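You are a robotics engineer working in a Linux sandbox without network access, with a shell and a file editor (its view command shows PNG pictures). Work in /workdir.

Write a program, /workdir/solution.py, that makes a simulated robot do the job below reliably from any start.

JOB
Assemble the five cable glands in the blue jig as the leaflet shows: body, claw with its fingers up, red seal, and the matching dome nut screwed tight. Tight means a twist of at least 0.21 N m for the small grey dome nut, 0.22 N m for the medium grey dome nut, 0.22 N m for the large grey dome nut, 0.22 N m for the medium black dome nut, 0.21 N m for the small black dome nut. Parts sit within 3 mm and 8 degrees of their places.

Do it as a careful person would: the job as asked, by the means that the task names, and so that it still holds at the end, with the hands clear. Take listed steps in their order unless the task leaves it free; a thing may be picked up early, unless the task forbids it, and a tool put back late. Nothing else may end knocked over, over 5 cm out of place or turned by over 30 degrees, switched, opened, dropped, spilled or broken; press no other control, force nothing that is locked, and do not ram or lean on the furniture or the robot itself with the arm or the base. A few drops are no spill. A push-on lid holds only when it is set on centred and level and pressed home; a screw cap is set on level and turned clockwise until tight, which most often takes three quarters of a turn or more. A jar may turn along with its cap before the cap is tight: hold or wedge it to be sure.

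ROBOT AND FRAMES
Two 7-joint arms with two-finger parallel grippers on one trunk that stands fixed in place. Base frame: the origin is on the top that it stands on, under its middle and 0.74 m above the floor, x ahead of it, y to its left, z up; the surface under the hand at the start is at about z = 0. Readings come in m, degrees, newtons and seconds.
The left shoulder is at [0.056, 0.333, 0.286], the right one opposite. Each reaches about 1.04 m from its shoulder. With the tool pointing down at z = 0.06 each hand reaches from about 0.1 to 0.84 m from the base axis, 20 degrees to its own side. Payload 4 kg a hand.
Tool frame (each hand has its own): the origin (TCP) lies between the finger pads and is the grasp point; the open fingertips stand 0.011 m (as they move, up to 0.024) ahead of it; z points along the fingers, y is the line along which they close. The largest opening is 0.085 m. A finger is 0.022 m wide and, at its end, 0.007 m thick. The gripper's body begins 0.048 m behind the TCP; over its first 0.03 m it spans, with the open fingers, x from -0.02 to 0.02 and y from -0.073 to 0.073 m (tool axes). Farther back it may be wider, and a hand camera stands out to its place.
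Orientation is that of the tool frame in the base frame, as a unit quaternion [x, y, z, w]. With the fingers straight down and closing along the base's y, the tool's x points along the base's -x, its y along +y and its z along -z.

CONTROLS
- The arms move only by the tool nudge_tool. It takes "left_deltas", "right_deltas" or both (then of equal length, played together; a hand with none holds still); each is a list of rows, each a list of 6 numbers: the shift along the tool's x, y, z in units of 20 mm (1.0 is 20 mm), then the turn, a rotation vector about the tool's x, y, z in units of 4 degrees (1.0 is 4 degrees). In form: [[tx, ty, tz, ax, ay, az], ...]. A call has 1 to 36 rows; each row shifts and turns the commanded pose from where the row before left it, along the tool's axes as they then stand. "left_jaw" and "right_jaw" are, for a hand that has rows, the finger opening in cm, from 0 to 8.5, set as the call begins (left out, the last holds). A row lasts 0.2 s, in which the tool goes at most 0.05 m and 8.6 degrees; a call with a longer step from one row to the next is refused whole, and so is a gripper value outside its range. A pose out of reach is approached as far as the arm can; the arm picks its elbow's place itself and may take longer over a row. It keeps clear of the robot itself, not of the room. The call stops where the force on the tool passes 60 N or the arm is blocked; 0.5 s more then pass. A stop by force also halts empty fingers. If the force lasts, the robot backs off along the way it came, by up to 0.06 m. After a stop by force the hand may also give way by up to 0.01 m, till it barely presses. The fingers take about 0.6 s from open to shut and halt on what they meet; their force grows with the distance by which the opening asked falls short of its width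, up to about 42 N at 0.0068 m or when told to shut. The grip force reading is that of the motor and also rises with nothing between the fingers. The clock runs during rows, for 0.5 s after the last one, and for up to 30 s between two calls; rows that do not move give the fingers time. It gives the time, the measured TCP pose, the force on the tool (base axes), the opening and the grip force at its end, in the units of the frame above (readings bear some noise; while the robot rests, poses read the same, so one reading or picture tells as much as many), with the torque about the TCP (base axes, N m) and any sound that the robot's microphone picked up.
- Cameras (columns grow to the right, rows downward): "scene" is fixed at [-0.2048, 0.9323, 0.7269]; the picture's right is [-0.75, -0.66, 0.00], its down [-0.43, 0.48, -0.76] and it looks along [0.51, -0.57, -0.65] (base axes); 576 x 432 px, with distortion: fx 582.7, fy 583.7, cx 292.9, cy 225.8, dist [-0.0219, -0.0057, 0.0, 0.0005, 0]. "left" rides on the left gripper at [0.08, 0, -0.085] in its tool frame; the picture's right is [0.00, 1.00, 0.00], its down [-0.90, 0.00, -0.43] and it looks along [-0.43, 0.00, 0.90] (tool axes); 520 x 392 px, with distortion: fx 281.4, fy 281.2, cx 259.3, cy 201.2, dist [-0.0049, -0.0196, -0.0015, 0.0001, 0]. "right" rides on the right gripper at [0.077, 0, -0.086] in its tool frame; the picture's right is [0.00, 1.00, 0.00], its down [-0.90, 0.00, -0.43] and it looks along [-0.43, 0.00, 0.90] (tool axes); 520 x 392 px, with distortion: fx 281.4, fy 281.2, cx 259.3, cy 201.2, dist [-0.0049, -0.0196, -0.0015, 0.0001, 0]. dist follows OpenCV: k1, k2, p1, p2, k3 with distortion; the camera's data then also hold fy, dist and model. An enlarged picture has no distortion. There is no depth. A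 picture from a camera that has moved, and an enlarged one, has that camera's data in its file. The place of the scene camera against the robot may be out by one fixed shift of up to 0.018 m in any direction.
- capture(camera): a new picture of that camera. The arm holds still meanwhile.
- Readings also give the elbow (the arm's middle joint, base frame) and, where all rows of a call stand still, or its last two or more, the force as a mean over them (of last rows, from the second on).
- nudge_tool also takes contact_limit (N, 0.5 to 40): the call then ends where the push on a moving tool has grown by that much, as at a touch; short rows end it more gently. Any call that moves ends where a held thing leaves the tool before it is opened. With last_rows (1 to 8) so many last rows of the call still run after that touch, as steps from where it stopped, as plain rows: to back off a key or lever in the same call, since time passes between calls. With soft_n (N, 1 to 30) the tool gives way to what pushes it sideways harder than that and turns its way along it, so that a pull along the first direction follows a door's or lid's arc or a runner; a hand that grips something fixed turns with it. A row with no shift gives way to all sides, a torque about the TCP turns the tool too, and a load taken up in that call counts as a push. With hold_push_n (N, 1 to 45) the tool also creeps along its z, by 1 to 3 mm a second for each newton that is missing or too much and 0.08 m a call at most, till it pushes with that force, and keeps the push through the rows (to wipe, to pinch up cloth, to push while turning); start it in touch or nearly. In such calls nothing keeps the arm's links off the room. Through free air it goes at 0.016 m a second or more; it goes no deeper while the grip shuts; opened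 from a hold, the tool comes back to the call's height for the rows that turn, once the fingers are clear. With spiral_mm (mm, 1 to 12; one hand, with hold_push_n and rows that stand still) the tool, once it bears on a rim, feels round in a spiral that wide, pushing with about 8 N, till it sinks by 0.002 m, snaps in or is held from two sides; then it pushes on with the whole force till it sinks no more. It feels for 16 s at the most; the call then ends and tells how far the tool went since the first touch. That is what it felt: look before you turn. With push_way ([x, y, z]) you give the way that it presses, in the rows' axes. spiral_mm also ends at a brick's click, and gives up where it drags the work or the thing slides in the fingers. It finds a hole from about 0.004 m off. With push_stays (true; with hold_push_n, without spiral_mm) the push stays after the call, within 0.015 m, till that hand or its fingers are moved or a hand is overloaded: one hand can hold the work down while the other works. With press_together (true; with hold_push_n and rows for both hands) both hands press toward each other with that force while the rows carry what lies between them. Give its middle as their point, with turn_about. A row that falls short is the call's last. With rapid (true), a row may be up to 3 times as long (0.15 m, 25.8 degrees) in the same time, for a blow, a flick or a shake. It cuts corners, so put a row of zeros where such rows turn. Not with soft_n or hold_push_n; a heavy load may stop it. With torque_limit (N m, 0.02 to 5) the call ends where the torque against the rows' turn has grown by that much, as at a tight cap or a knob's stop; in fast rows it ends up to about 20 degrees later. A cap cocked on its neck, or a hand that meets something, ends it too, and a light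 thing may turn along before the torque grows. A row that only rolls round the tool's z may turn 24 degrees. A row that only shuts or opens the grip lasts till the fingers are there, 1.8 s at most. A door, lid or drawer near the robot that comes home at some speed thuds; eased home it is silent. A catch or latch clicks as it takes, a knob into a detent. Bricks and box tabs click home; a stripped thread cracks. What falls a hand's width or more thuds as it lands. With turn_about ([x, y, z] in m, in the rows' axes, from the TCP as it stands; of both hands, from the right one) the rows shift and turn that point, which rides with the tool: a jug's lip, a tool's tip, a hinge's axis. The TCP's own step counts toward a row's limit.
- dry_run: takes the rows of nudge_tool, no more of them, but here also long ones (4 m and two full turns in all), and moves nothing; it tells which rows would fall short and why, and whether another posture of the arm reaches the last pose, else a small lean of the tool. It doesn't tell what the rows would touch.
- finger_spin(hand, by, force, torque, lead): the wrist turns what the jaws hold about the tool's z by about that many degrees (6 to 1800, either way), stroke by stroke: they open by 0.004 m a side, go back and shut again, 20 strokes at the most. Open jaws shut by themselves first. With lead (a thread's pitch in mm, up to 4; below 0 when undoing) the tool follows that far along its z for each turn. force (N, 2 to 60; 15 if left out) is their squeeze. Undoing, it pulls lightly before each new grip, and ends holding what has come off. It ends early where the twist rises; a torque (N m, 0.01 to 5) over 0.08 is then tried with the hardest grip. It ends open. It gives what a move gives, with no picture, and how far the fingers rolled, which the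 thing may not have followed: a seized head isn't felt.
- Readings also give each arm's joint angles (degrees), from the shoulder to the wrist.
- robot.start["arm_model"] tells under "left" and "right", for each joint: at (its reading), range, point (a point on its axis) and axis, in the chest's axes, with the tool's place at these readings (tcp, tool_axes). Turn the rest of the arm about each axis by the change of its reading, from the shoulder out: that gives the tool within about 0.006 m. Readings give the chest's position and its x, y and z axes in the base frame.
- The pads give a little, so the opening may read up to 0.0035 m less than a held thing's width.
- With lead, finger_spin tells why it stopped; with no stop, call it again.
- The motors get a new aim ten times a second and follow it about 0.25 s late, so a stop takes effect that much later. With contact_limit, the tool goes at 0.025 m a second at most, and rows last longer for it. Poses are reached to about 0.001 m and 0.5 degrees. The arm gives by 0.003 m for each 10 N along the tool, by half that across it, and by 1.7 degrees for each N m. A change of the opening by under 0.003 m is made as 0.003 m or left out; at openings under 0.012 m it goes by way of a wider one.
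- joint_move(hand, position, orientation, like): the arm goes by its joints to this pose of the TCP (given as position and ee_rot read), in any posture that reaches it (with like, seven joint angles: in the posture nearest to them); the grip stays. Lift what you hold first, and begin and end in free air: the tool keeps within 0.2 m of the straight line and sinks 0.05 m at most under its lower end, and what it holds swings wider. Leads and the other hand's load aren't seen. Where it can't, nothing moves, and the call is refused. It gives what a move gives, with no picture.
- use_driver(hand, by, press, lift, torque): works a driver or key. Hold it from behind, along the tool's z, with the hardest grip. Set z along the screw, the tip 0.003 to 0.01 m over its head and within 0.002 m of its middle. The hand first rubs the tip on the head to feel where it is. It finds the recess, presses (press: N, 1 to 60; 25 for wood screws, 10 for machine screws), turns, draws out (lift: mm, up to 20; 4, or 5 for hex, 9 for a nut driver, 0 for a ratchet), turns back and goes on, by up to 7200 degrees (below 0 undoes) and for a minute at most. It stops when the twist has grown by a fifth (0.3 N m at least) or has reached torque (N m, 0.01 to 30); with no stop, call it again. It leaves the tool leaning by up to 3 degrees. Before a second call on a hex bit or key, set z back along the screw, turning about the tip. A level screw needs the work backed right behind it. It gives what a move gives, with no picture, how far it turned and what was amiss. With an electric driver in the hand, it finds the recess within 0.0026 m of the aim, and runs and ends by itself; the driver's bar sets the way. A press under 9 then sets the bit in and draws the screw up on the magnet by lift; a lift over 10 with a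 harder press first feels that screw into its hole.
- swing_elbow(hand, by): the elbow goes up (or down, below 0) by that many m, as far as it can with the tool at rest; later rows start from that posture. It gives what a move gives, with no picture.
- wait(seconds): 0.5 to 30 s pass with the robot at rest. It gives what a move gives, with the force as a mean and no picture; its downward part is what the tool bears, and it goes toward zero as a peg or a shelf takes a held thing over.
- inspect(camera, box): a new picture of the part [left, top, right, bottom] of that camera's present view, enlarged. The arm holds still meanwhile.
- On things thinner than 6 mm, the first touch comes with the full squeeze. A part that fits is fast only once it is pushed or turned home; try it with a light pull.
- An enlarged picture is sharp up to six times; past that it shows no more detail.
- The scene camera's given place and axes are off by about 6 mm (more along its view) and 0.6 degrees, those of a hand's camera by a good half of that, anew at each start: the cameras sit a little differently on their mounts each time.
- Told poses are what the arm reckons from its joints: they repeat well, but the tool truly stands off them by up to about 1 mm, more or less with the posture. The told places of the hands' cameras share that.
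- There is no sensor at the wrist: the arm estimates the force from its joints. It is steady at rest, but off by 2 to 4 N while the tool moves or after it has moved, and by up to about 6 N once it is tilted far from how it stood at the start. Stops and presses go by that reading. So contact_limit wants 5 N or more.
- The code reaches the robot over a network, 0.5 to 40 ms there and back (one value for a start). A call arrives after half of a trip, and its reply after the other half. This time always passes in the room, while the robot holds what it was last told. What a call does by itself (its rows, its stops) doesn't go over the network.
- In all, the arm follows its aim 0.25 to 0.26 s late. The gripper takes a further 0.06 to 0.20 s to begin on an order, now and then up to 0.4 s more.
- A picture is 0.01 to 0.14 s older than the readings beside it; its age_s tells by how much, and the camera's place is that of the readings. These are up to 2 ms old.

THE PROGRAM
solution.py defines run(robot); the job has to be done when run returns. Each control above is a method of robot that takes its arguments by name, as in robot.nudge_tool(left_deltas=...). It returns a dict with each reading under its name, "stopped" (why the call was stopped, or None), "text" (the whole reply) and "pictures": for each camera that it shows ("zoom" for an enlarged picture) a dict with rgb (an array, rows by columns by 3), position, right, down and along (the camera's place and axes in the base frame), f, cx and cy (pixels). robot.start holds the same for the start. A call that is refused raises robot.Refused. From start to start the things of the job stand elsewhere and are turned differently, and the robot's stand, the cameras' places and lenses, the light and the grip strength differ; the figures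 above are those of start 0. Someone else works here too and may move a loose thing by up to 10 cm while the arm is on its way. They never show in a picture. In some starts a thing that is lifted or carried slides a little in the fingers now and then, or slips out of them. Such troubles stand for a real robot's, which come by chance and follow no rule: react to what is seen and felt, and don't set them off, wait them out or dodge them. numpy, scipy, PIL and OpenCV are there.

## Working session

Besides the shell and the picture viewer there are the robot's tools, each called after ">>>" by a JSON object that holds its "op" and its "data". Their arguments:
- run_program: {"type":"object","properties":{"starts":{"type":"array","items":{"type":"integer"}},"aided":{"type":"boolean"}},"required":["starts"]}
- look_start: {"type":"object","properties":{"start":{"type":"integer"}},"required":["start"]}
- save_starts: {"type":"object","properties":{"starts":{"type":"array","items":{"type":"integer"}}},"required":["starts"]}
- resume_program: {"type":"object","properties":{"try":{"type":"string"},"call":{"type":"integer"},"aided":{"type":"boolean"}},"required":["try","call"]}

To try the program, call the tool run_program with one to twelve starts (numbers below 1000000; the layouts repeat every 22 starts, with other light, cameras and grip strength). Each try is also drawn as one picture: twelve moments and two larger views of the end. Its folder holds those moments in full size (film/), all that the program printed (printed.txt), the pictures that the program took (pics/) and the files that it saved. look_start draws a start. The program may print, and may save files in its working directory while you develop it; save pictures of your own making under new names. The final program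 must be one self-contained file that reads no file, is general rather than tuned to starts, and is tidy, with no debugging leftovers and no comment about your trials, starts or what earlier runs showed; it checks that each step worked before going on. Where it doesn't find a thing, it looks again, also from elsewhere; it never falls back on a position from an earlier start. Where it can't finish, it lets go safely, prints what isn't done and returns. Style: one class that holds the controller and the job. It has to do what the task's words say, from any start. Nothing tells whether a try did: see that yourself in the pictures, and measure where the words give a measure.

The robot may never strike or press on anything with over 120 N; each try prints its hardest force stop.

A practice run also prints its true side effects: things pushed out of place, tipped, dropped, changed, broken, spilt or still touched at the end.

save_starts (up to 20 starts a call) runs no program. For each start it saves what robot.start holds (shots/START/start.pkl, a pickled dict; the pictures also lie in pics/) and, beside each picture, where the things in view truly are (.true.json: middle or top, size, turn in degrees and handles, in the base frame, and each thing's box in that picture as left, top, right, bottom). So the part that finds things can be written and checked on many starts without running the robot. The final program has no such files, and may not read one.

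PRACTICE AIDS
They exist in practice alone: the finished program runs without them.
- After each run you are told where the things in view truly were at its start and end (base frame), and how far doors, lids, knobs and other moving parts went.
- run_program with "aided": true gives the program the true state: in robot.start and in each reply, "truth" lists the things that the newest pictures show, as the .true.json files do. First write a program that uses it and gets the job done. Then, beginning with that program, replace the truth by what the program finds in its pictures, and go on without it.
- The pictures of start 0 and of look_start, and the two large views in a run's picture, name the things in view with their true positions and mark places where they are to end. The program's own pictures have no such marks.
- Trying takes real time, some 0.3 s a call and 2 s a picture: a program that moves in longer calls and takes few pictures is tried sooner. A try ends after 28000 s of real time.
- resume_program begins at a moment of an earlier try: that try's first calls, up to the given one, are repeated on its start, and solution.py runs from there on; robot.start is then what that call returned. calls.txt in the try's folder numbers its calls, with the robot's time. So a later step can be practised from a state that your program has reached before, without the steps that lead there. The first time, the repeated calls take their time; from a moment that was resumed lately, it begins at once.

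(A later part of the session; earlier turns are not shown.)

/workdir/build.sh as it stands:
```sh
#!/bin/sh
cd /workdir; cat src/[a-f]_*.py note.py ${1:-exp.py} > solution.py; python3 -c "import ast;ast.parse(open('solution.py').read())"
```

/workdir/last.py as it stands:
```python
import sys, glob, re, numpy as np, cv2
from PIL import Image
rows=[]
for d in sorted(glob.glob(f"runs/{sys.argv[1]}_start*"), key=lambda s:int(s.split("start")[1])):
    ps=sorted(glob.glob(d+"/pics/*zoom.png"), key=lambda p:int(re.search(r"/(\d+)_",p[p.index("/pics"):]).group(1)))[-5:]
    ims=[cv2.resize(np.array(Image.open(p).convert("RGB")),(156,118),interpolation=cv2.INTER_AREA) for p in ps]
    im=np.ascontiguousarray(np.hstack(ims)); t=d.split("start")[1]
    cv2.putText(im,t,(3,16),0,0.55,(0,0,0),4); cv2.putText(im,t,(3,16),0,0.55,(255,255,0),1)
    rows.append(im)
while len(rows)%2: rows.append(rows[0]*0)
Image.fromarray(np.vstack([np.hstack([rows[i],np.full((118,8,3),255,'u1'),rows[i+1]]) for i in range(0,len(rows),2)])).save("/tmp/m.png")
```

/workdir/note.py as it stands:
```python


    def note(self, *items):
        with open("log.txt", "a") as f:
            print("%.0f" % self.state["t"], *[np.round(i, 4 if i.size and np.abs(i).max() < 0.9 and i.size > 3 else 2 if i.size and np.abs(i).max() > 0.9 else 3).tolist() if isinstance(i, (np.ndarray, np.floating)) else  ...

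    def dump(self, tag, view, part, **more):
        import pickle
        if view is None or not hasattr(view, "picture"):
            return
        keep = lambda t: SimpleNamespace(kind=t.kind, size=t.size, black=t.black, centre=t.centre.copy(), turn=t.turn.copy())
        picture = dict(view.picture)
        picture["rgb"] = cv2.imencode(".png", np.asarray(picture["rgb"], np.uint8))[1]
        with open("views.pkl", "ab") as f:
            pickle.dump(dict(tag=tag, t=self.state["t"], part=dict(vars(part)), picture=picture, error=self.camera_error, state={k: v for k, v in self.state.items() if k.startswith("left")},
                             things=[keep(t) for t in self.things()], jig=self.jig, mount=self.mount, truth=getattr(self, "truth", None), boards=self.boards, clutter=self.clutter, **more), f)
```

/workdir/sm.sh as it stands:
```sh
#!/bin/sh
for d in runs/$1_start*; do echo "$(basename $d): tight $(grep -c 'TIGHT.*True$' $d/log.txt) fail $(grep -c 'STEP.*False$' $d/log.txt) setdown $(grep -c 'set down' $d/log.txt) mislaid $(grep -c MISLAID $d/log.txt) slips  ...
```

>>> {"op": "run_program", "data": {"starts": [84,85,86,87,88,89,90,91,92,93,94,95]}}

```text
start 84: the program ran to its end; ended at 1193 s after 795 calls; force stops 0; side effects: none; picture: runs/033_start84/film.png
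truly, at the start (base frame, m): small grey gland body middle [0.19, 0.515, 0.015], turned -20.0 degrees; small claw middle [0.205, 0.575, 0.009], turned -175.0 degrees; medium grey gland body middle [0.132, 0.692, 0.015], turned -99.0 degrees; medium claw middle [0.146, 0.315, 0.009], turned -132.0 degrees; medium seal middle [0.095, 0.632, 0.008], turned -153.0 degrees; large grey gland body middle [0.352, 0.604, 0.015], turned -98.0 degrees; large claw middle [0.249, 0.747, 0.009], turned -170.0 degrees; large seal middle [0.211, 0.312, 0.008], turned 155.0 degrees; medium black gland body middle [0.107, 0.445, 0.015], turned 21.0 degrees; medium claw middle [0.429, 0.768, 0.009], turned -167.0 degrees; medium seal middle [0.438, 0.194, 0.008], turned -146.0 degrees; small black gland body middle [0.372, 0.502, 0.015], turned 154.0 degrees; small claw middle [0.182, 0.376, 0.009], turned 142.0 degrees; small seal middle [0.359, 0.333, 0.008], turned -63.0 degrees; small grey dome nut middle [0.445, 0.627, 0.012], turned -70.0 degrees; medium grey dome nut middle [0.515, 0.211, 0.012], turned -93.0 degrees
truly, at the end (base frame, m): small grey gland body middle [0.292, 0.649, 0.021], turned -32.0 degrees; small seal middle [0.293, 0.341, 0.04], turned 73.0 degrees; medium grey gland body middle [0.292, 0.572, 0.021], turned -150.0 degrees; medium claw middle [0.291, 0.418, 0.035], turned 12.0 degrees; medium seal middle [0.291, 0.418, 0.04], turned 133.0 degrees; large grey gland body middle [0.292, 0.495, 0.021], turned -90.0 degrees; large seal middle [0.294, 0.496, 0.04], turned -159.0 degrees; medium black gland body middle [0.292, 0.418, 0.021], turned -30.0 degrees; medium claw middle [0.292, 0.572, 0.035], turned -175.0 degrees; medium seal middle [0.292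, 0.572, 0.04], turned -94.0 degrees; small black gland body middle [0.292, 0.341, 0.021], turned 149.0 degrees; small claw middle [0.291, 0.649, 0.035], turned -175.0 degrees; small seal middle [0.291, 0.648, 0.04], turned -16.0 degrees; small grey dome nut middle [0.292, 0.649, 0.04], turned -74.0 degrees; medium grey dome nut middle [0.292, 0.572, 0.04], turned 44.0 degrees; large grey dome nut middle [0.292, 0.495, 0.04], turned 31.0 degrees
All five glands are assembled and tight.

start 85: the program ran to its end; ended at 1223 s after 783 calls; force stops 0; side effects: none; picture: runs/033_start85/film.png
truly, at the start (base frame, m): small grey gland body middle [0.393, 0.659, 0.015], turned 155.0 degrees; small claw middle [0.202, 0.682, 0.009], turned -46.0 degrees; small seal middle [0.368, 0.415, 0.008], turned 139.0 degrees; medium grey gland body middle [0.353, 0.582, 0.015], turned 174.0 degrees; medium claw middle [0.375, 0.778, 0.009], turned 130.0 degrees; medium seal middle [0.438, 0.276, 0.008], turned 101.0 degrees; large grey gland body middle [0.418, 0.571, 0.015], turned 1.0 degrees; large claw middle [0.078, 0.712, 0.009], turned -140.0 degrees; large seal middle [0.058, 0.582, 0.008], turned 112.0 degrees; medium black gland body middle [0.216, 0.433, 0.015], turned -138.0 degrees; medium claw middle [0.277, 0.781, 0.009], turned -67.0 degrees; medium seal middle [0.374, 0.264, 0.008], turned -152.0 degrees; small black gland body middle [0.166, 0.308, 0.015], turned -72.0 degrees; small claw middle [0.096, 0.651, 0.009], turned 118.0 degrees; small seal middle [0.306, 0.246, 0.008], turned -18.0 degrees; small grey dome nut middle [0.379, 0.487, 0.012], turned 169.0 degrees
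truly, at the end (base frame, m): small grey gland body middle [0.292, 0.649, 0.021], turned 149.0 degrees; small claw middle [0.292, 0.649, 0.035], turned -70.0 degrees; small seal middle [0.292, 0.65, 0.04], turned 169.0 degrees; medium grey gland body middle [0.292, 0.572, 0.021], turned 150.0 degrees; medium seal middle [0.293, 0.573, 0.04], turned 155.0 degrees; large grey gland body middle [0.292, 0.495, 0.021], turned 30.0 degrees; large claw middle [0.292, 0.495, 0.035], turned 177.0 degrees; large seal middle [0.292, 0.496, 0.04], turned 55.0 degrees; medium black gland body middle [0.292, 0.418, 0.021], turned 89.0 degrees; medium seal middle [0.293, 0.419, 0.04], turned -126.0 degrees; small black gland body middle [0.292, 0.341, 0.021], turned -93.0 degrees; small claw middle [0.292, 0.341, 0.035], turned 46.0 degrees; small seal middle [0.293, 0.342, 0.04], turned 21.0 degrees; small grey dome nut middle [0.292, 0.649, 0.04], turned 170.0 degrees; medium grey dome nut middle [0.292, 0.572, 0.04], turned 97.0 degrees; large grey dome nut middle [0.292, 0.495, 0.04], turned 154.0 degrees
All five glands are assembled and tight.

start 86: the program ran to its end; ended at 1118 s after 757 calls; force stops 0; side effects: none; picture: runs/033_start86/film.png
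truly, at the start (base frame, m): small grey gland body middle [0.376, 0.405, 0.015], turned 78.0 degrees; small claw middle [0.105, 0.702, 0.009], turned -155.0 degrees; small seal middle [0.367, 0.301, 0.008], turned 138.0 degrees; medium grey gland body middle [0.402, 0.644, 0.015], turned -2.0 degrees; medium claw middle [0.135, 0.587, 0.009], turned -84.0 degrees; medium seal middle [0.417, 0.276, 0.008], turned -107.0 degrees; large grey gland body middle [0.128, 0.517, 0.015], turned -74.0 degrees; large claw middle [0.054, 0.56, 0.009], turned 179.0 degrees; large seal middle [0.142, 0.284, 0.008], turned -115.0 degrees; medium black gland body middle [0.198, 0.615, 0.015], turned -86.0 degrees; medium claw middle [0.197, 0.359, 0.009], turned 122.0 degrees; medium seal middle [0.205, 0.551, 0.008], turned -172.0 degrees; small black gland body middle [0.402, 0.54, 0.015], turned -167.0 degrees; small claw middle [0.21, 0.436, 0.009], turned -16.0 degrees; small seal middle [0.161, 0.412, 0.008], turned 142.0 degrees; small grey dome nut middle [0.393, 0.74, 0.012], turned 94.0 degrees
truly, at the end (base frame, m): small grey gland body middle [0.292, 0.649, 0.021], turned 87.0 degrees; small claw middle [0.292, 0.649, 0.035], turned 170.0 degrees; small seal middle [0.291, 0.342, 0.04], turned 138.0 degrees; medium grey gland body middle [0.292, 0.572, 0.021], turned 29.0 degrees; medium claw middle [0.292, 0.418, 0.035], turned -150.0 degrees; medium seal middle [0.292, 0.419, 0.04], turned -83.0 degrees; large grey gland body middle [0.292, 0.495, 0.021], turned -90.0 degrees; large seal middle [0.291, 0.495, 0.04], turned 73.0 degrees; medium black gland body middle [0.292, 0.418, 0.021], turned -151.0 degrees; medium claw middle [0.292, 0.573, 0.035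], turned 148.0 degrees; medium seal middle [0.292, 0.573, 0.04], turned 169.0 degrees; small black gland body middle [0.292, 0.341, 0.021], turned 149.0 degrees; small claw middle [0.291, 0.341, 0.035], turned -58.0 degrees; small seal middle [0.292, 0.649, 0.04], turned 160.0 degrees; small grey dome nut middle [0.292, 0.649, 0.04], turned 49.0 degrees; medium grey dome nut middle [0.292, 0.572, 0.04], turned 101.0 degrees
All five glands are assembled and tight.

start 87: the program ran to its end; ended at 1121 s after 770 calls; force stops 0; side effects: none; picture: runs/033_start87/film.png
truly, at the start (base frame, m): small grey gland body middle [0.215, 0.618, 0.015], turned 47.0 degrees; small claw middle [0.489, 0.738, 0.009], turned -109.0 degrees; small seal middle [0.368, 0.353, 0.008], turned 113.0 degrees; medium grey gland body middle [0.409, 0.666, 0.015], turned 82.0 degrees; medium claw middle [0.163, 0.331, 0.009], turned 71.0 degrees; medium seal middle [0.114, 0.207, 0.008], turned -72.0 degrees; large grey gland body middle [0.369, 0.463, 0.015], turned 15.0 degrees; large claw middle [0.034, 0.722, 0.009], turned 47.0 degrees; large seal middle [0.129, 0.544, 0.008], turned -16.0 degrees; medium black gland body middle [0.386, 0.784, 0.015], turned 140.0 degrees; medium claw middle [0.113, 0.647, 0.009], turned 161.0 degrees; small black gland body middle [0.51, 0.229, 0.015], turned -119.0 degrees; small claw middle [0.044, 0.662, 0.009], turned 139.0 degrees; small seal middle [0.141, 0.152, 0.008], turned 24.0 degrees; small grey dome nut middle [0.253, 0.774, 0.012], turned 147.0 degrees; medium grey dome nut middle [0.427, 0.36, 0.012], turned 143.0 degrees
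truly, at the end (base frame, m): small grey gland body middle [0.292, 0.649, 0.021], turned 27.0 degrees; small claw middle [0.291, 0.65, 0.035], turned -155.0 degrees; small seal middle [0.291, 0.342, 0.04], turned 98.0 degrees; medium grey gland body middle [0.292, 0.572, 0.021], turned 90.0 degrees; medium claw middle [0.292, 0.419, 0.035], turned -48.0 degrees; medium seal middle [0.292, 0.571, 0.04], turned 35.0 degrees; large grey gland body middle [0.292, 0.495, 0.021], turned 29.0 degrees; large claw middle [0.291, 0.495, 0.035], turned -17.0 degrees; large seal middle [0.292, 0.495, 0.04], turned -71.0 degrees; medium black gland body middle [0.292, 0.418, 0.021], turned 88.0 degrees; medium claw middle [0.292, 0.571, 0.035], turned 118.0 degrees; medium seal middle [0.292, 0.419, 0.04], turned 12.0 degrees; small black gland body middle [0.292, 0.341, 0.021], turned -31.0 degrees; small seal middle [0.291, 0.649, 0.04], turned 126.0 degrees; small grey dome nut middle [0.292, 0.649, 0.04], turned 94.0 degrees; medium grey dome nut middle [0.292, 0.572, 0.04], turned 159.0 degrees
All five glands are assembled and tight.

start 88: the program ran to its end; ended at 1097 s after 744 calls; force stops 0; side effects: none; picture: runs/033_start88/film.png
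truly, at the start (base frame, m): small grey gland body middle [0.185, 0.403, 0.015], turned 48.0 degrees; small claw middle [0.1, 0.531, 0.009], turned -14.0 degrees; medium grey gland body middle [0.169, 0.605, 0.015], turned -150.0 degrees; medium claw middle [0.456, 0.448, 0.009], turned 67.0 degrees; large grey gland body middle [0.386, 0.438, 0.015], turned -180.0 degrees; large claw middle [0.376, 0.592, 0.009], turned 58.0 degrees; large seal middle [0.175, 0.47, 0.008], turned -10.0 degrees; medium black gland body middle [0.08, 0.443, 0.015], turned -177.0 degrees; medium claw middle [0.391, 0.68, 0.009], turned -180.0 degrees; medium seal middle [0.29, 0.676, 0.008], turned 175.0 degrees; small black gland body middle [0.356, 0.16, 0.015], turned 173.0 degrees; small claw middle [0.473, 0.585, 0.009], turned 82.0 degrees; small seal middle [0.399, 0.256, 0.008], turned 162.0 degrees; small grey dome nut middle [0.423, 0.501, 0.012], turned -88.0 degrees; medium grey dome nut middle [0.458, 0.252, 0.012], turned -168.0 degrees; large grey dome nut middle [0.437, 0.332, 0.012], turned -177.0 degrees
truly, at the end (base frame, m): small grey gland body middle [0.292, 0.549, 0.021], turned 88.0 degrees; small seal middle [0.293, 0.55, 0.04], turned 35.0 degrees; medium grey gland body middle [0.292, 0.472, 0.021], turned 148.0 degrees; medium claw middle [0.292, 0.473, 0.035], turned 72.0 degrees; medium seal middle [0.291, 0.319, 0.04], turned -173.0 degrees; large grey gland body middle [0.292, 0.395, 0.021], turned 150.0 degrees; large seal middle [0.294, 0.395, 0.04], turned -41.0 degrees; medium black gland body middle [0.292, 0.318, 0.021], turned 90.0 degrees; medium seal middle [0.293, 0.473, 0.04], turned 138.0 degrees; small black gland body middle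 [0.292, 0.241, 0.021], turned -152.0 degrees; small seal middle [0.292, 0.241, 0.04], turned 134.0 degrees; small grey dome nut middle [0.292, 0.549, 0.04], turned -79.0 degrees; medium grey dome nut middle [0.292, 0.472, 0.04], turned -157.0 degrees; large grey dome nut middle [0.292, 0.395, 0.04], turned -102.0 degrees; medium black dome nut middle [0.292, 0.318, 0.04], turned 175.0 degrees; small black dome nut middle [0.292, 0.241, 0.04], turned -143.0 degrees
All five glands are assembled and tight.

start 89: the program ran to its end; ended at 1301 s after 830 calls; force stops 0; side effects: none; picture: runs/033_start89/film.png
truly, at the start (base frame, m): small grey gland body middle [0.442, 0.634, 0.015], turned -70.0 degrees; small claw middle [0.463, 0.709, 0.009], turned -36.0 degrees; small seal middle [0.464, 0.174, 0.008], turned -141.0 degrees; medium grey gland body middle [0.448, 0.459, 0.015], turned 59.0 degrees; medium claw middle [0.316, 0.686, 0.009], turned -162.0 degrees; medium seal middle [0.339, 0.207, 0.008], turned 51.0 degrees; large grey gland body middle [0.356, 0.438, 0.015], turned -131.0 degrees; large claw middle [0.137, 0.709, 0.009], turned 145.0 degrees; medium black gland body middle [0.15, 0.389, 0.015], turned -127.0 degrees; medium claw middle [0.432, 0.533, 0.009], turned -58.0 degrees; medium seal middle [0.197, 0.582, 0.008], turned -16.0 degrees; small black gland body middle [0.564, 0.203, 0.015], turned 42.0 degrees; small claw middle [0.384, 0.733, 0.009], turned 94.0 degrees; small seal middle [0.047, 0.439, 0.008], turned 5.0 degrees; small grey dome nut middle [0.088, 0.628, 0.012], turned 166.0 degrees; medium grey dome nut middle [0.438, 0.233, 0.012], turned -19.0 degrees
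truly, at the end (base frame, m): small grey gland body middle [0.292, 0.599, 0.021], turned -31.0 degrees; small claw middle [0.292, 0.599, 0.035], turned -42.0 degrees; small seal middle [0.291, 0.292, 0.04], turned -143.0 degrees; medium grey gland body middle [0.292, 0.522, 0.021], turned 90.0 degrees; medium seal middle [0.293, 0.524, 0.04], turned 104.0 degrees; large grey gland body middle [0.292, 0.445, 0.021], turned -150.0 degrees; large claw middle [0.292, 0.446, 0.035], turned 79.0 degrees; large seal middle [0.292, 0.446, 0.04], turned 1.0 degrees; medium black gland body middle [0.292, 0.368, 0.021], turned -151.0 degrees; medium claw middle [0.292, 0.369, 0.035], turned -96.0 degrees; small black gland body middle [0.292, 0.291, 0.021], turned 148.0 degrees; small grey dome nut middle [0.292, 0.599, 0.04], turned 89.0 degrees; medium grey dome nut middle [0.292, 0.522, 0.04], turned -21.0 degrees; large grey dome nut middle [0.292, 0.445, 0.04], turned -144.0 degrees; medium black dome nut middle [0.292, 0.368, 0.04], turned 71.0 degrees; small black dome nut middle [0.292, 0.291, 0.04], turned -144.0 degrees
All five glands are assembled and tight.

start 90: the program ran to its end; ended at 1073 s after 767 calls; force stops 0; side effects: none; picture: runs/033_start90/film.png
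truly, at the start (base frame, m): small grey gland body middle [0.366, 0.384, 0.015], turned 6.0 degrees; small claw middle [0.008, 0.718, 0.009], turned -51.0 degrees; small seal middle [0.4, 0.281, 0.008], turned -27.0 degrees; medium grey gland body middle [0.44, 0.641, 0.015], turned 142.0 degrees; medium claw middle [0.151, 0.284, 0.009], turned 169.0 degrees; medium seal middle [0.364, 0.642, 0.008], turned 103.0 degrees; large claw middle [0.113, 0.482, 0.009], turned 64.0 degrees; large seal middle [0.194, 0.436, 0.008], turned -129.0 degrees; medium black gland body middle [0.119, 0.582, 0.015], turned -172.0 degrees; medium claw middle [0.096, 0.66, 0.009], turned 176.0 degrees; medium seal middle [0.198, 0.526, 0.008], turned 67.0 degrees; small black gland body middle [0.238, 0.281, 0.015], turned 5.0 degrees; small claw middle [0.185, 0.617, 0.009], turned -113.0 degrees; small seal middle [0.379, 0.327, 0.008], turned 106.0 degrees; small grey dome nut middle [0.164, 0.742, 0.012], turned 119.0 degrees; medium grey dome nut middle [0.432, 0.212, 0.012], turned 124.0 degrees
truly, at the end (base frame, m): small grey gland body middle [0.292, 0.649, 0.021], turned 28.0 degrees; small claw middle [0.292, 0.649, 0.035], turned -127.0 degrees; small seal middle [0.292, 0.649, 0.04], turned 20.0 degrees; medium grey gland body middle [0.292, 0.572, 0.021], turned 150.0 degrees; medium claw middle [0.291, 0.417, 0.035], turned -122.0 degrees; medium seal middle [0.29, 0.417, 0.04], turned 72.0 degrees; large grey gland body middle [0.292, 0.495, 0.021], turned -150.0 degrees; large claw middle [0.291, 0.494, 0.035], turned 17.0 degrees; large seal middle [0.291, 0.493, 0.04], turned -147.0 degrees; medium black gland body middle [0.292, 0.418, 0.021], turned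 149.0 degrees; medium claw middle [0.292, 0.573, 0.035], turned 120.0 degrees; medium seal middle [0.292, 0.573, 0.04], turned 44.0 degrees; small black gland body middle [0.292, 0.341, 0.021], turned 29.0 degrees; small claw middle [0.292, 0.341, 0.035], turned -176.0 degrees; small seal middle [0.292, 0.34, 0.04], turned 97.0 degrees; small grey dome nut middle [0.292, 0.649, 0.04], turned 45.0 degrees
All five glands are assembled and tight.

start 91: the program ran to its end; ended at 1185 s after 794 calls; force stops 0; side effects: none; picture: runs/033_start91/film.png
truly, at the start (base frame, m): small grey gland body middle [0.38, 0.223, 0.015], turned -176.0 degrees; small claw middle [0.348, 0.504, 0.009], turned -126.0 degrees; small seal middle [0.38, 0.079, 0.008], turned -103.0 degrees; medium grey gland body middle [0.281, 0.548, 0.015], turned -95.0 degrees; medium claw middle [0.123, 0.269, 0.009], turned -20.0 degrees; medium seal middle [0.186, 0.248, 0.008], turned -133.0 degrees; large grey gland body middle [0.174, 0.375, 0.015], turned -130.0 degrees; large claw middle [0.403, 0.555, 0.009], turned 66.0 degrees; large seal middle [0.042, 0.117, 0.008], turned -137.0 degrees; medium black gland body middle [0.377, 0.4, 0.015], turned -158.0 degrees; medium seal middle [0.169, 0.165, 0.008], turned 108.0 degrees; small black gland body middle [0.401, 0.161, 0.015], turned 150.0 degrees; small claw middle [0.193, 0.101, 0.009], turned -27.0 degrees; small seal middle [0.42, 0.018, 0.008], turned 133.0 degrees; small grey dome nut middle [0.455, 0.37, 0.012], turned -77.0 degrees; medium grey dome nut middle [0.491, 0.021, 0.012], turned 32.0 degrees
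truly, at the end (base frame, m): small grey gland body middle [0.292, 0.449, 0.021], turned -153.0 degrees; small seal middle [0.291, 0.449, 0.04], turned -55.0 degrees; medium grey gland body middle [0.292, 0.372, 0.021], turned -151.0 degrees; medium claw middle [0.293, 0.218, 0.035], turned 26.0 degrees; medium seal middle [0.293, 0.218, 0.04], turned -140.0 degrees; large grey gland body middle [0.292, 0.295, 0.021], turned -150.0 degrees; large seal middle [0.292, 0.295, 0.04], turned -129.0 degrees; medium black gland body middle [0.292, 0.218, 0.021], turned 150.0 degrees; medium claw middle [0.292, 0.373, 0.035], turned -131.0 degrees; medium seal middle [0.293, 0.372, 0.04], turned 161.0 degrees; small black gland body middle [0.292, 0.141, 0.021], turned 147.0 degrees; small claw middle [0.291, 0.141, 0.035], turned -25.0 degrees; small seal middle [0.291, 0.142, 0.04], turned 114.0 degrees; small grey dome nut middle [0.292, 0.449, 0.04], turned -54.0 degrees; medium grey dome nut middle [0.292, 0.372, 0.04], turned 134.0 degrees; large grey dome nut middle [0.292, 0.295, 0.04], turned -74.0 degrees
All five glands are assembled and tight.

start 92: the program ran to its end; ended at 1274 s after 816 calls; force stops 0; side effects: none; picture: runs/033_start92/film.png
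truly, at the start (base frame, m): small grey gland body middle [0.337, 0.148, 0.015], turned 3.0 degrees; small claw middle [0.179, 0.649, 0.009], turned -40.0 degrees; small seal middle [0.192, 0.223, 0.008], turned -51.0 degrees; medium grey gland body middle [0.414, 0.598, 0.015], turned 90.0 degrees; medium claw middle [0.33, 0.639, 0.009], turned -120.0 degrees; medium seal middle [0.15, 0.383, 0.008], turned 143.0 degrees; large grey gland body middle [0.387, 0.366, 0.015], turned -63.0 degrees; large claw middle [0.403, 0.677, 0.009], turned -1.0 degrees; large seal middle [0.441, 0.181, 0.008], turned -5.0 degrees; medium black gland body middle [0.365, 0.517, 0.015], turned -12.0 degrees; medium claw middle [0.172, 0.458, 0.009], turned -4.0 degrees; medium seal middle [0.122, 0.605, 0.008], turned -88.0 degrees; small black gland body middle [0.366, 0.251, 0.015], turned 174.0 degrees; small claw middle [0.174, 0.526, 0.009], turned -31.0 degrees; small seal middle [0.413, 0.117, 0.008], turned -81.0 degrees; small grey dome nut middle [0.205, 0.301, 0.012], turned -102.0 degrees
truly, at the end (base frame, m): small grey gland body middle [0.292, 0.549, 0.021], turned 87.0 degrees; small claw middle [0.292, 0.549, 0.035], turned -64.0 degrees; small seal middle [0.291, 0.242, 0.04], turned -38.0 degrees; medium grey gland body middle [0.292, 0.472, 0.021], turned 90.0 degrees; medium claw middle [0.293, 0.472, 0.035], turned -130.0 degrees; medium seal middle [0.29, 0.318, 0.04], turned -105.0 degrees; large grey gland body middle [0.292, 0.395, 0.021], turned -31.0 degrees; large seal middle [0.291, 0.394, 0.04], turned 20.0 degrees; medium black gland body middle [0.292, 0.318, 0.021], turned -30.0 degrees; medium claw middle [0.291, 0.318, 0.035], turned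 -54.0 degrees; medium seal middle [0.293, 0.473, 0.04], turned -136.0 degrees; small black gland body middle [0.292, 0.241, 0.021], turned 149.0 degrees; small claw middle [0.291, 0.242, 0.035], turned 23.0 degrees; small seal middle [0.292, 0.549, 0.04], turned -11.0 degrees; small grey dome nut middle [0.292, 0.549, 0.04], turned -84.0 degrees; medium grey dome nut middle [0.292, 0.472, 0.04], turned -93.0 degrees
All five glands are assembled and tight.

start 93: the program ran to its end; ended at 1087 s after 755 calls; force stops 0; side effects: none; picture: runs/033_start93/film.png
truly, at the start (base frame, m): small grey gland body middle [0.201, 0.55, 0.015], turned 137.0 degrees; small claw middle [0.127, 0.529, 0.009], turned 69.0 degrees; small seal middle [0.14, 0.391, 0.008], turned -35.0 degrees; medium grey gland body middle [0.345, 0.753, 0.015], turned 25.0 degrees; medium claw middle [0.394, 0.337, 0.009], turned -119.0 degrees; medium seal middle [0.092, 0.681, 0.008], turned -85.0 degrees; large grey gland body middle [0.364, 0.511, 0.015], turned 77.0 degrees; large claw middle [0.115, 0.618, 0.009], turned 96.0 degrees; large seal middle [0.348, 0.267, 0.008], turned 135.0 degrees; medium black gland body middle [0.379, 0.631, 0.015], turned -90.0 degrees; medium claw middle [0.152, 0.7, 0.009], turned 58.0 degrees; medium seal middle [0.032, 0.44, 0.008], turned -64.0 degrees; small black gland body middle [0.209, 0.268, 0.015], turned -86.0 degrees; small claw middle [0.143, 0.183, 0.009], turned -101.0 degrees; small seal middle [0.195, 0.355, 0.008], turned 120.0 degrees; small grey dome nut middle [0.449, 0.679, 0.012], turned -87.0 degrees
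truly, at the end (base frame, m): small grey gland body middle [0.292, 0.649, 0.021], turned 149.0 degrees; small claw middle [0.291, 0.648, 0.035], turned 40.0 degrees; small seal middle [0.291, 0.648, 0.04], turned -26.0 degrees; medium grey gland body middle [0.292, 0.572, 0.021], turned 30.0 degrees; medium claw middle [0.293, 0.572, 0.035], turned -84.0 degrees; medium seal middle [0.293, 0.572, 0.04], turned -140.0 degrees; large grey gland body middle [0.292, 0.495, 0.021], turned 90.0 degrees; large claw middle [0.291, 0.494, 0.035], turned 42.0 degrees; large seal middle [0.291, 0.494, 0.04], turned 173.0 degrees; medium black gland body middle [0.292, 0.418, 0.021], turned -91.0 degrees; medium claw middle [0.291, 0.418, 0.035], turned -4.0 degrees; small black gland body middle [0.292, 0.341, 0.021], turned -32.0 degrees; small claw middle [0.293, 0.341, 0.035], turned -59.0 degrees; small seal middle [0.294, 0.341, 0.04], turned 102.0 degrees; small grey dome nut middle [0.292, 0.649, 0.04], turned -128.0 degrees; medium grey dome nut middle [0.292, 0.572, 0.04], turned -19.0 degrees
All five glands are assembled and tight.

start 94: the program ran to its end; ended at 1320 s after 821 calls; force stops 0; side effects: none; picture: runs/033_start94/film.png
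truly, at the start (base frame, m): small grey gland body middle [0.397, 0.556, 0.015], turned -28.0 degrees; small claw middle [0.082, 0.555, 0.009], turned 76.0 degrees; small seal middle [0.209, 0.253, 0.008], turned -178.0 degrees; medium grey gland body middle [0.311, 0.687, 0.015], turned 109.0 degrees; medium claw middle [0.107, 0.198, 0.009], turned -115.0 degrees; medium seal middle [0.152, 0.392, 0.008], turned -59.0 degrees; large grey gland body middle [0.402, 0.243, 0.015], turned -158.0 degrees; large claw middle [0.117, 0.498, 0.009], turned 132.0 degrees; large seal middle [0.024, 0.198, 0.008], turned -38.0 degrees; medium black gland body middle [0.113, 0.691, 0.015], turned 110.0 degrees; medium claw middle [0.182, 0.623, 0.009], turned -22.0 degrees; medium seal middle [0.207, 0.697, 0.008], turned 123.0 degrees; small black gland body middle [0.245, 0.202, 0.015], turned -107.0 degrees; small claw middle [0.038, 0.406, 0.009], turned 156.0 degrees; small seal middle [0.471, 0.336, 0.008], turned 167.0 degrees; small grey dome nut middle [0.209, 0.503, 0.012], turned -46.0 degrees
truly, at the end (base frame, m): small grey gland body middle [0.292, 0.599, 0.021], turned -31.0 degrees; small seal middle [0.292, 0.6, 0.04], turned -104.0 degrees; medium claw middle [0.292, 0.368, 0.035], turned -41.0 degrees; medium seal middle [0.291, 0.369, 0.04], turned -100.0 degrees; large grey gland body middle [0.292, 0.445, 0.021], turned -90.0 degrees; large claw middle [0.293, 0.445, 0.035], turned 92.0 degrees; large seal middle [0.294, 0.446, 0.04], turned 141.0 degrees; medium claw middle [0.293, 0.523, 0.035], turned -56.0 degrees; medium seal middle [0.293, 0.523, 0.04], turned 90.0 degrees; small black gland body middle [0.292, 0.291, 0.021], turned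 -92.0 degrees; small seal middle [0.292, 0.291, 0.04], turned 76.0 degrees; medium grey dome nut middle [0.292, 0.522, 0.04], turned 106.0 degrees; large grey dome nut middle [0.292, 0.445, 0.04], turned -147.0 degrees; medium black dome nut middle [0.292, 0.368, 0.04], turned 80.0 degrees; small black dome nut middle [0.292, 0.291, 0.04], turned 98.0 degrees; cover ring middle [0.275, 0.067, 0.009], turned -70.0 degrees
All five glands are assembled and tight.

start 95: the program ran to its end; ended at 1360 s after 878 calls; force stops 0; side effects: none; picture: runs/033_start95/film.png
truly, at the start (base frame, m): small grey gland body middle [0.081, 0.247, 0.015], turned -179.0 degrees; small seal middle [0.367, 0.4, 0.008], turned 61.0 degrees; medium claw middle [0.157, 0.272, 0.009], turned -150.0 degrees; medium seal middle [0.381, 0.232, 0.008], turned 25.0 degrees; large grey gland body middle [0.443, 0.568, 0.015], turned 97.0 degrees; large claw middle [0.421, 0.481, 0.009], turned 111.0 degrees; large seal middle [0.229, 0.052, 0.008], turned -87.0 degrees; medium black gland body middle [0.434, 0.15, 0.015], turned 86.0 degrees; medium claw middle [0.232, 0.548, 0.009], turned -102.0 degrees; medium seal middle [0.217, 0.205, 0.008], turned -127.0 degrees; small black gland body middle [0.374, 0.315, 0.015], turned 92.0 degrees; small claw middle [0.361, 0.516, 0.009], turned -68.0 degrees; small seal middle [0.016, 0.209, 0.008], turned 136.0 degrees; small grey dome nut middle [0.442, 0.41, 0.012], turned 159.0 degrees; medium grey dome nut middle [0.202, 0.126, 0.012], turned -132.0 degrees; large grey dome nut middle [0.2, 0.359, 0.012], turned 95.0 degrees
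truly, at the end (base frame, m): small grey gland body middle [0.292, 0.449, 0.021], turned -33.0 degrees; small seal middle [0.293, 0.448, 0.04], turned 62.0 degrees; medium grey gland body middle [0.292, 0.372, 0.021], turned -31.0 degrees; medium claw middle [0.293, 0.372, 0.035], turned -129.0 degrees; medium seal middle [0.294, 0.371, 0.04], turned 55.0 degrees; large grey gland body middle [0.292, 0.295, 0.021], turned 89.0 degrees; large seal middle [0.292, 0.295, 0.04], turned -39.0 degrees; medium black gland body middle [0.292, 0.218, 0.021], turned 90.0 degrees; medium seal middle [0.293, 0.217, 0.04], turned -129.0 degrees; small black gland body middle [0.292, 0.141, 0.021], turned 28.0 degrees; small seal middle [0.293, 0.14, 0.04], turned -110.0 degrees; small grey dome nut middle [0.292, 0.449, 0.04], turned 142.0 degrees; medium grey dome nut middle [0.292, 0.372, 0.04], turned -100.0 degrees; large grey dome nut middle [0.292, 0.295, 0.04], turned 51.0 degrees; medium black dome nut middle [0.292, 0.218, 0.04], turned 88.0 degrees; small black dome nut middle [0.292, 0.141, 0.04], turned 3.0 degrees
All five glands are assembled and tight.
```

```bash
cd /workdir && ./sm.sh 033 && grep -E "STOP|REFUSED|CRASH|MISLAID|feel " runs/033_start*/log.txt | cut -c15-170 | head -40; python3 last.py 033
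```

```text
033_start84: tight 5 fail 4 setdown 3 mislaid 1 slips 0 rescue 0 t 1191
033_start85: tight 5 fail 4 setdown 3 mislaid 3 slips 2 rescue 1 t 1221
033_start86: tight 5 fail 2 setdown 2 mislaid 0 slips 0 rescue 0 t 1116
033_start87: tight 5 fail 3 setdown 3 mislaid 0 slips 0 rescue 0 t 1120
033_start88: tight 5 fail 2 setdown 2 mislaid 0 slips 0 rescue 0 t 1096
033_start89: tight 5 fail 4 setdown 4 mislaid 2 slips 4 rescue 1 t 1300
033_start90: tight 5 fail 3 setdown 2 mislaid 1 slips 2 rescue 0 t 1071
033_start91: tight 5 fail 2 setdown 2 mislaid 0 slips 0 rescue 0 t 1184
033_start92: tight 5 fail 4 setdown 4 mislaid 5 slips 4 rescue 2 t 1272
033_start93: tight 5 fail 2 setdown 2 mislaid 0 slips 0 rescue 0 t 1086
033_start94: tight 5 fail 5 setdown 3 mislaid 2 slips 2 rescue 0 t 1318
033_start95: tight 5 fail 7 setdown 9 mislaid 2 slips 2 rescue 1 t 1359
84/log.txt:235   MISLAID claw 2 [0.249, 0.747, 0.0] None
85/log.txt:81   MISLAID body 2 [0.418, 0.572, 0.0] None
85/log.txt:149   STOP stopped in row 3 (left hand): the held thing left the tool; the commanded pose is now the measured one [-1.3, 0.3, -1.4] [0.228, 0.442
85/log.txt:149   MISLAID body 1 [0.224, 0.44, 0.045] stopped in row 3 (left hand): the held thing left the tool; the commanded pose is now the measured one
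85/log.txt:218   MISLAID body 1 [0.182, 0.741, 0.019] None
86/log.txt:435   STOP stopped in row 1 (left hand): it sank and bears again, or is held from two sides; the commanded pose is now the measured one [0.8, -0.
86/log.txt:435   feel [0.3, -1.0, -8.5] [0.8, -0.3, 1.1] stopped in row 1 (left hand): it sank and bears again, or is held from two sides; the commanded pos
89/log.txt:180   STOP stopped in row 8 (left hand): the held thing left the tool; the commanded pose is now the measured one [-0.5, -0.5, -1.1] [0.285, 0.55
89/log.txt:180   MISLAID body 0 [0.285, 0.55, 0.048] stopped in row 8 (left hand): the held thing left the tool; the commanded pose is now the measured one
89/log.txt:252   MISLAID body 0 [0.401, 0.628, 0.005] None
89/log.txt:473   STOP stopped in row 3 (left hand): the held thing left the tool; the commanded pose is now the measured one [-0.2, -1.5, 0.9] [0.297, 0.37,
90/log.txt:739   STOP stopped in row 6 (left hand): the held thing left the tool; the commanded pose is now the measured one [1.5, -0.1, 1.3] [0.238, 0.65, 
90/log.txt:739   MISLAID nut 0 [0.237, 0.649, 0.064] stopped in row 6 (left hand): the held thing left the tool; the commanded pose is now the measured one
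92/log.txt:84   MISLAID body 2 [0.387, 0.367, 0.0] None
92/log.txt:343   STOP stopped in row 6 (left hand): the held thing left the tool; the commanded pose is now the measured one [1.7, -0.6, -0.6] [0.172, 0.522
92/log.txt:343   MISLAID seal 1 [0.167, 0.514, 0.06] stopped in row 6 (left hand): the held thing left the tool; the commanded pose is now the measured one
92/log.txt:386   MISLAID seal 1 [0.404, 0.551, 0.007] None
92/log.txt:478   STOP stopped in row 5 (left hand): the held thing left the tool; the commanded pose is now the measured one [1.2, 0.3, -2.0] [0.243, 0.459,
92/log.txt:478   MISLAID claw 0 [0.237, 0.456, 0.06] stopped in row 5 (left hand): the held thing left the tool; the commanded pose is now the measured one
92/log.txt:510   MISLAID claw 0 [0.402, 0.635, 0.0] None
94/log.txt:100   MISLAID body 1 [0.311, 0.688, 0.0] None
94/log.txt:206   STOP stopped in row 1 (left hand): it sank and bears again, or is held from two sides; the commanded pose is now the measured one [-2.8, 0.
94/log.txt:206   feel [0.9, -0.4, -4.6] [-2.8, 0.9, 1.0] stopped in row 1 (left hand): it sank and bears again, or is held from two sides; the commanded pos
94/log.txt:460   STOP stopped in row 5 (left hand): the held thing left the tool; the commanded pose is now the measured one [-0.9, 0.9, -1.4] [0.176, 0.576
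94/log.txt:460   MISLAID claw 0 [0.172, 0.57, 0.061] stopped in row 5 (left hand): the held thing left the tool; the commanded pose is now the measured one
95/log.txt:411   STOP stopped in row 6 (left hand): the held thing left the tool; the commanded pose is now the measured one [0.8, -0.5, 0.4] [0.292, 0.451,
95/log.txt:411   MISLAID claw 1 [0.292, 0.451, 0.059] stopped in row 6 (left hand): the held thing left the tool; the commanded pose is now the measured one
95/log.txt:447   MISLAID claw 1 [0.433, 0.498, 0.012] None
```

View /tmp/m.png

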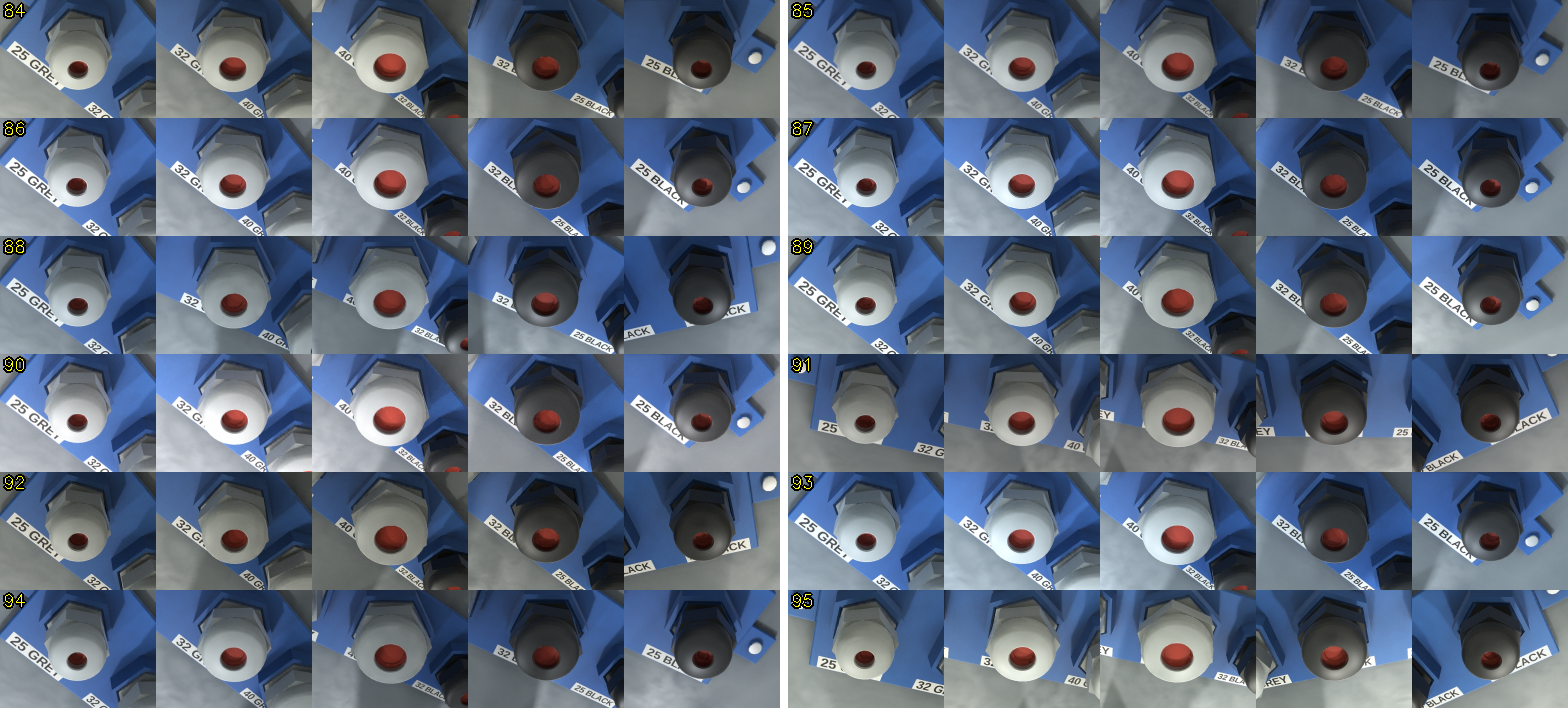

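```bash
cd /workdir && awk '$1>=468 && $1<=482' runs/033_start89/log.txt | cut -c1-200; echo; grep -E "STEP.*False|set down|plan |track.* w |RECOV|rescue" runs/033_start95/log.txt | cut -c1-160 | head -70
```

```text
470   track 0.89 0.1 off [-0.85, -0.52, -0.256]
470   aside 17
470   refine claw 0.71 [-0.33, 0.015] off [-0.748, -0.538, -0.38]
473   STOP stopped in row 3 (left hand): the held thing left the tool; the commanded pose is now the measured one [-0.2, -1.5, 0.9] [0.297, 0.37, 0.073]
473   lower left 1.4 [-0.121, 0.205] [-0.2, -1.5, 0.9] stopped in row 3 (left hand): the held thing left the tool; the commanded pose is now the measured one
475   seated seal 1 0.86 [-0.345, 0.475] tilt 0.5 0.86
475 STEP seal 1 True True
478 look claw 0 [0.463, 0.71] claw0:0.83 claw0:0.62 slant 2
478   refine claw 0.85 [-0.123, 0.131] off [0.305, 0.248, 0.044]
478   plan ('0.03', 0.014, np.True_, 0)
482   hover 0.67 [-0.501, -0.072] off [-0.036, -0.135, -0.137]

82   plan ('0.50', 0.014, np.True_, -12)
96   track 0.77 3.1 off [-0.237, 0.382, 0.038] [0.185, -0.0, -0.312] [-1.07, -0.62, -4.99] w -0.1
96   set down [0.136, 0.052, 0.043] tilt 0 lean -11 1.0
106 STEP body 2 False False
109   plan ('0.53', 0.014, np.True_, -12)
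121   track 0.77 4.1 off [-0.024, 0.023, -0.536] [1.82, -0.0, 2.1] [0.83, 0.91, 3.84] w -1.3
121   set down [0.136, 0.052, 0.046] tilt 0 lean -13 0.9
130 STEP body 2 False False
131   plan ('0.51', 0.014, np.True_, -12)
150 STEP body 2 False True
155   plan ('10.27', 0.014, False, -30)
165   set down [0.136, 0.05, 0.045] tilt 0 lean -30 1.3
170   track 0.80 2.0 off [-0.064, 0.457, 0.147] [0.151, -0.0, -0.103] [-1.91, -0.78, -3.31] w -0.7
170   set down [0.135, 0.051, 0.045] tilt 0 lean -29 0.3
178 STEP body 1 False False
182   plan ('0.62', 0.014, np.True_, -12)
198   track 0.78 2.7 off [-0.809, 0.006, -0.856] [1.76, -0.0, -0.56] [0.73, 4.17, 3.23] w -1.0
200 STEP body 1 False True
202   plan ('0.24', 0.014, np.True_, 0)
221   plan ('10.88', 0.014, False, -33)
231   set down [0.137, 0.048, 0.046] tilt 0 lean -33 0.6
240 STEP body 0 False False
242   plan ('0.42', 0.014, np.True_, 0)
259   track 0.70 1.1 off [-0.298, 0.167, 0.676] [0.437, -0.0, -0.067] [-0.01, 1.97, 2.13] w -0.8
262 STEP body 0 False True
265   plan ('0.30', 0.014, np.True_, 0)
285   plan ('0.37', 0.014, np.True_, -12)
303 STEP claw 2 False True
307   plan ('0.37', 0.014, np.True_, -12)
324 STEP seal 2 False True
333   plan ('10.14', 0.014, False, -26)
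349   set down [0.136, 0.05, 0.035] tilt 0 lean -26 0.7
352   track 0.49 0.5 off [-0.29, 0.47, 1.24] [-0.096, -0.0, 0.03] [0.0, -1.28, 0.0] w -0.9
358 STEP claw 1 False False
360   plan ('0.40', 0.014, np.True_, -12)
378 STEP claw 1 False True
380   plan ('0.37', 0.014, np.True_, -12)
398 STEP seal 1 False True
401   plan ('0.17', 0.014, np.True_, 0)
411 STEP claw 1 True False
419   rescue ('12.71', np.float64(0.029), 0.043, -101, [0.005, 0.0, 0.017])
434   set down [0.431, 0.489, 0.027] tilt 50 lean -50 1.6
460 RECOVERED claw 1 [0.431, 0.491, 0.0]
469   plan ('0.01', 0.014, np.True_, 0)
490   plan ('0.38', 0.014, np.True_, -12)
509   plan ('0.01', 0.014, np.True_, 0)
524 STEP claw 0 False True
526   plan ('0.02', 0.014, np.True_, 0)
541 STEP seal 0 False True
544   plan ('1.01', 0.014, np.True_, -20)
574   plan ('9.71', 0.014, False, -26)
590   set down [0.136, 0.05, 0.036] tilt 0 lean -26 0.6
594   track 0.75 2.3 off [0.24, -1.14, -0.12] [-1.33, 0.0, 1.9] [0.0, -0.392, -0.0] w -1.3
594   set down [0.137, 0.049, 0.038] tilt 0 lean -26 0.3
601 STEP seal 0 True False
604   plan ('0.14', 0.014, np.True_, 0)
629   plan ('1.58', 0.014, np.True_, -20)
652 STEP nut 2 False True
808   plan ('0.39', 0.014, np.True_, -12)
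828 STEP nut 1 False True
987   plan ('0.43', 0.014, np.True_, -12)
1107   plan ('0.02', 0.014, np.True_, 0)
1125 STEP nut 0 False True
1227   plan ('0.03', 0.014, np.True_, 0)
```

```bash
cd /workdir && ./build.sh x2.py
```

```text
(no output)
```

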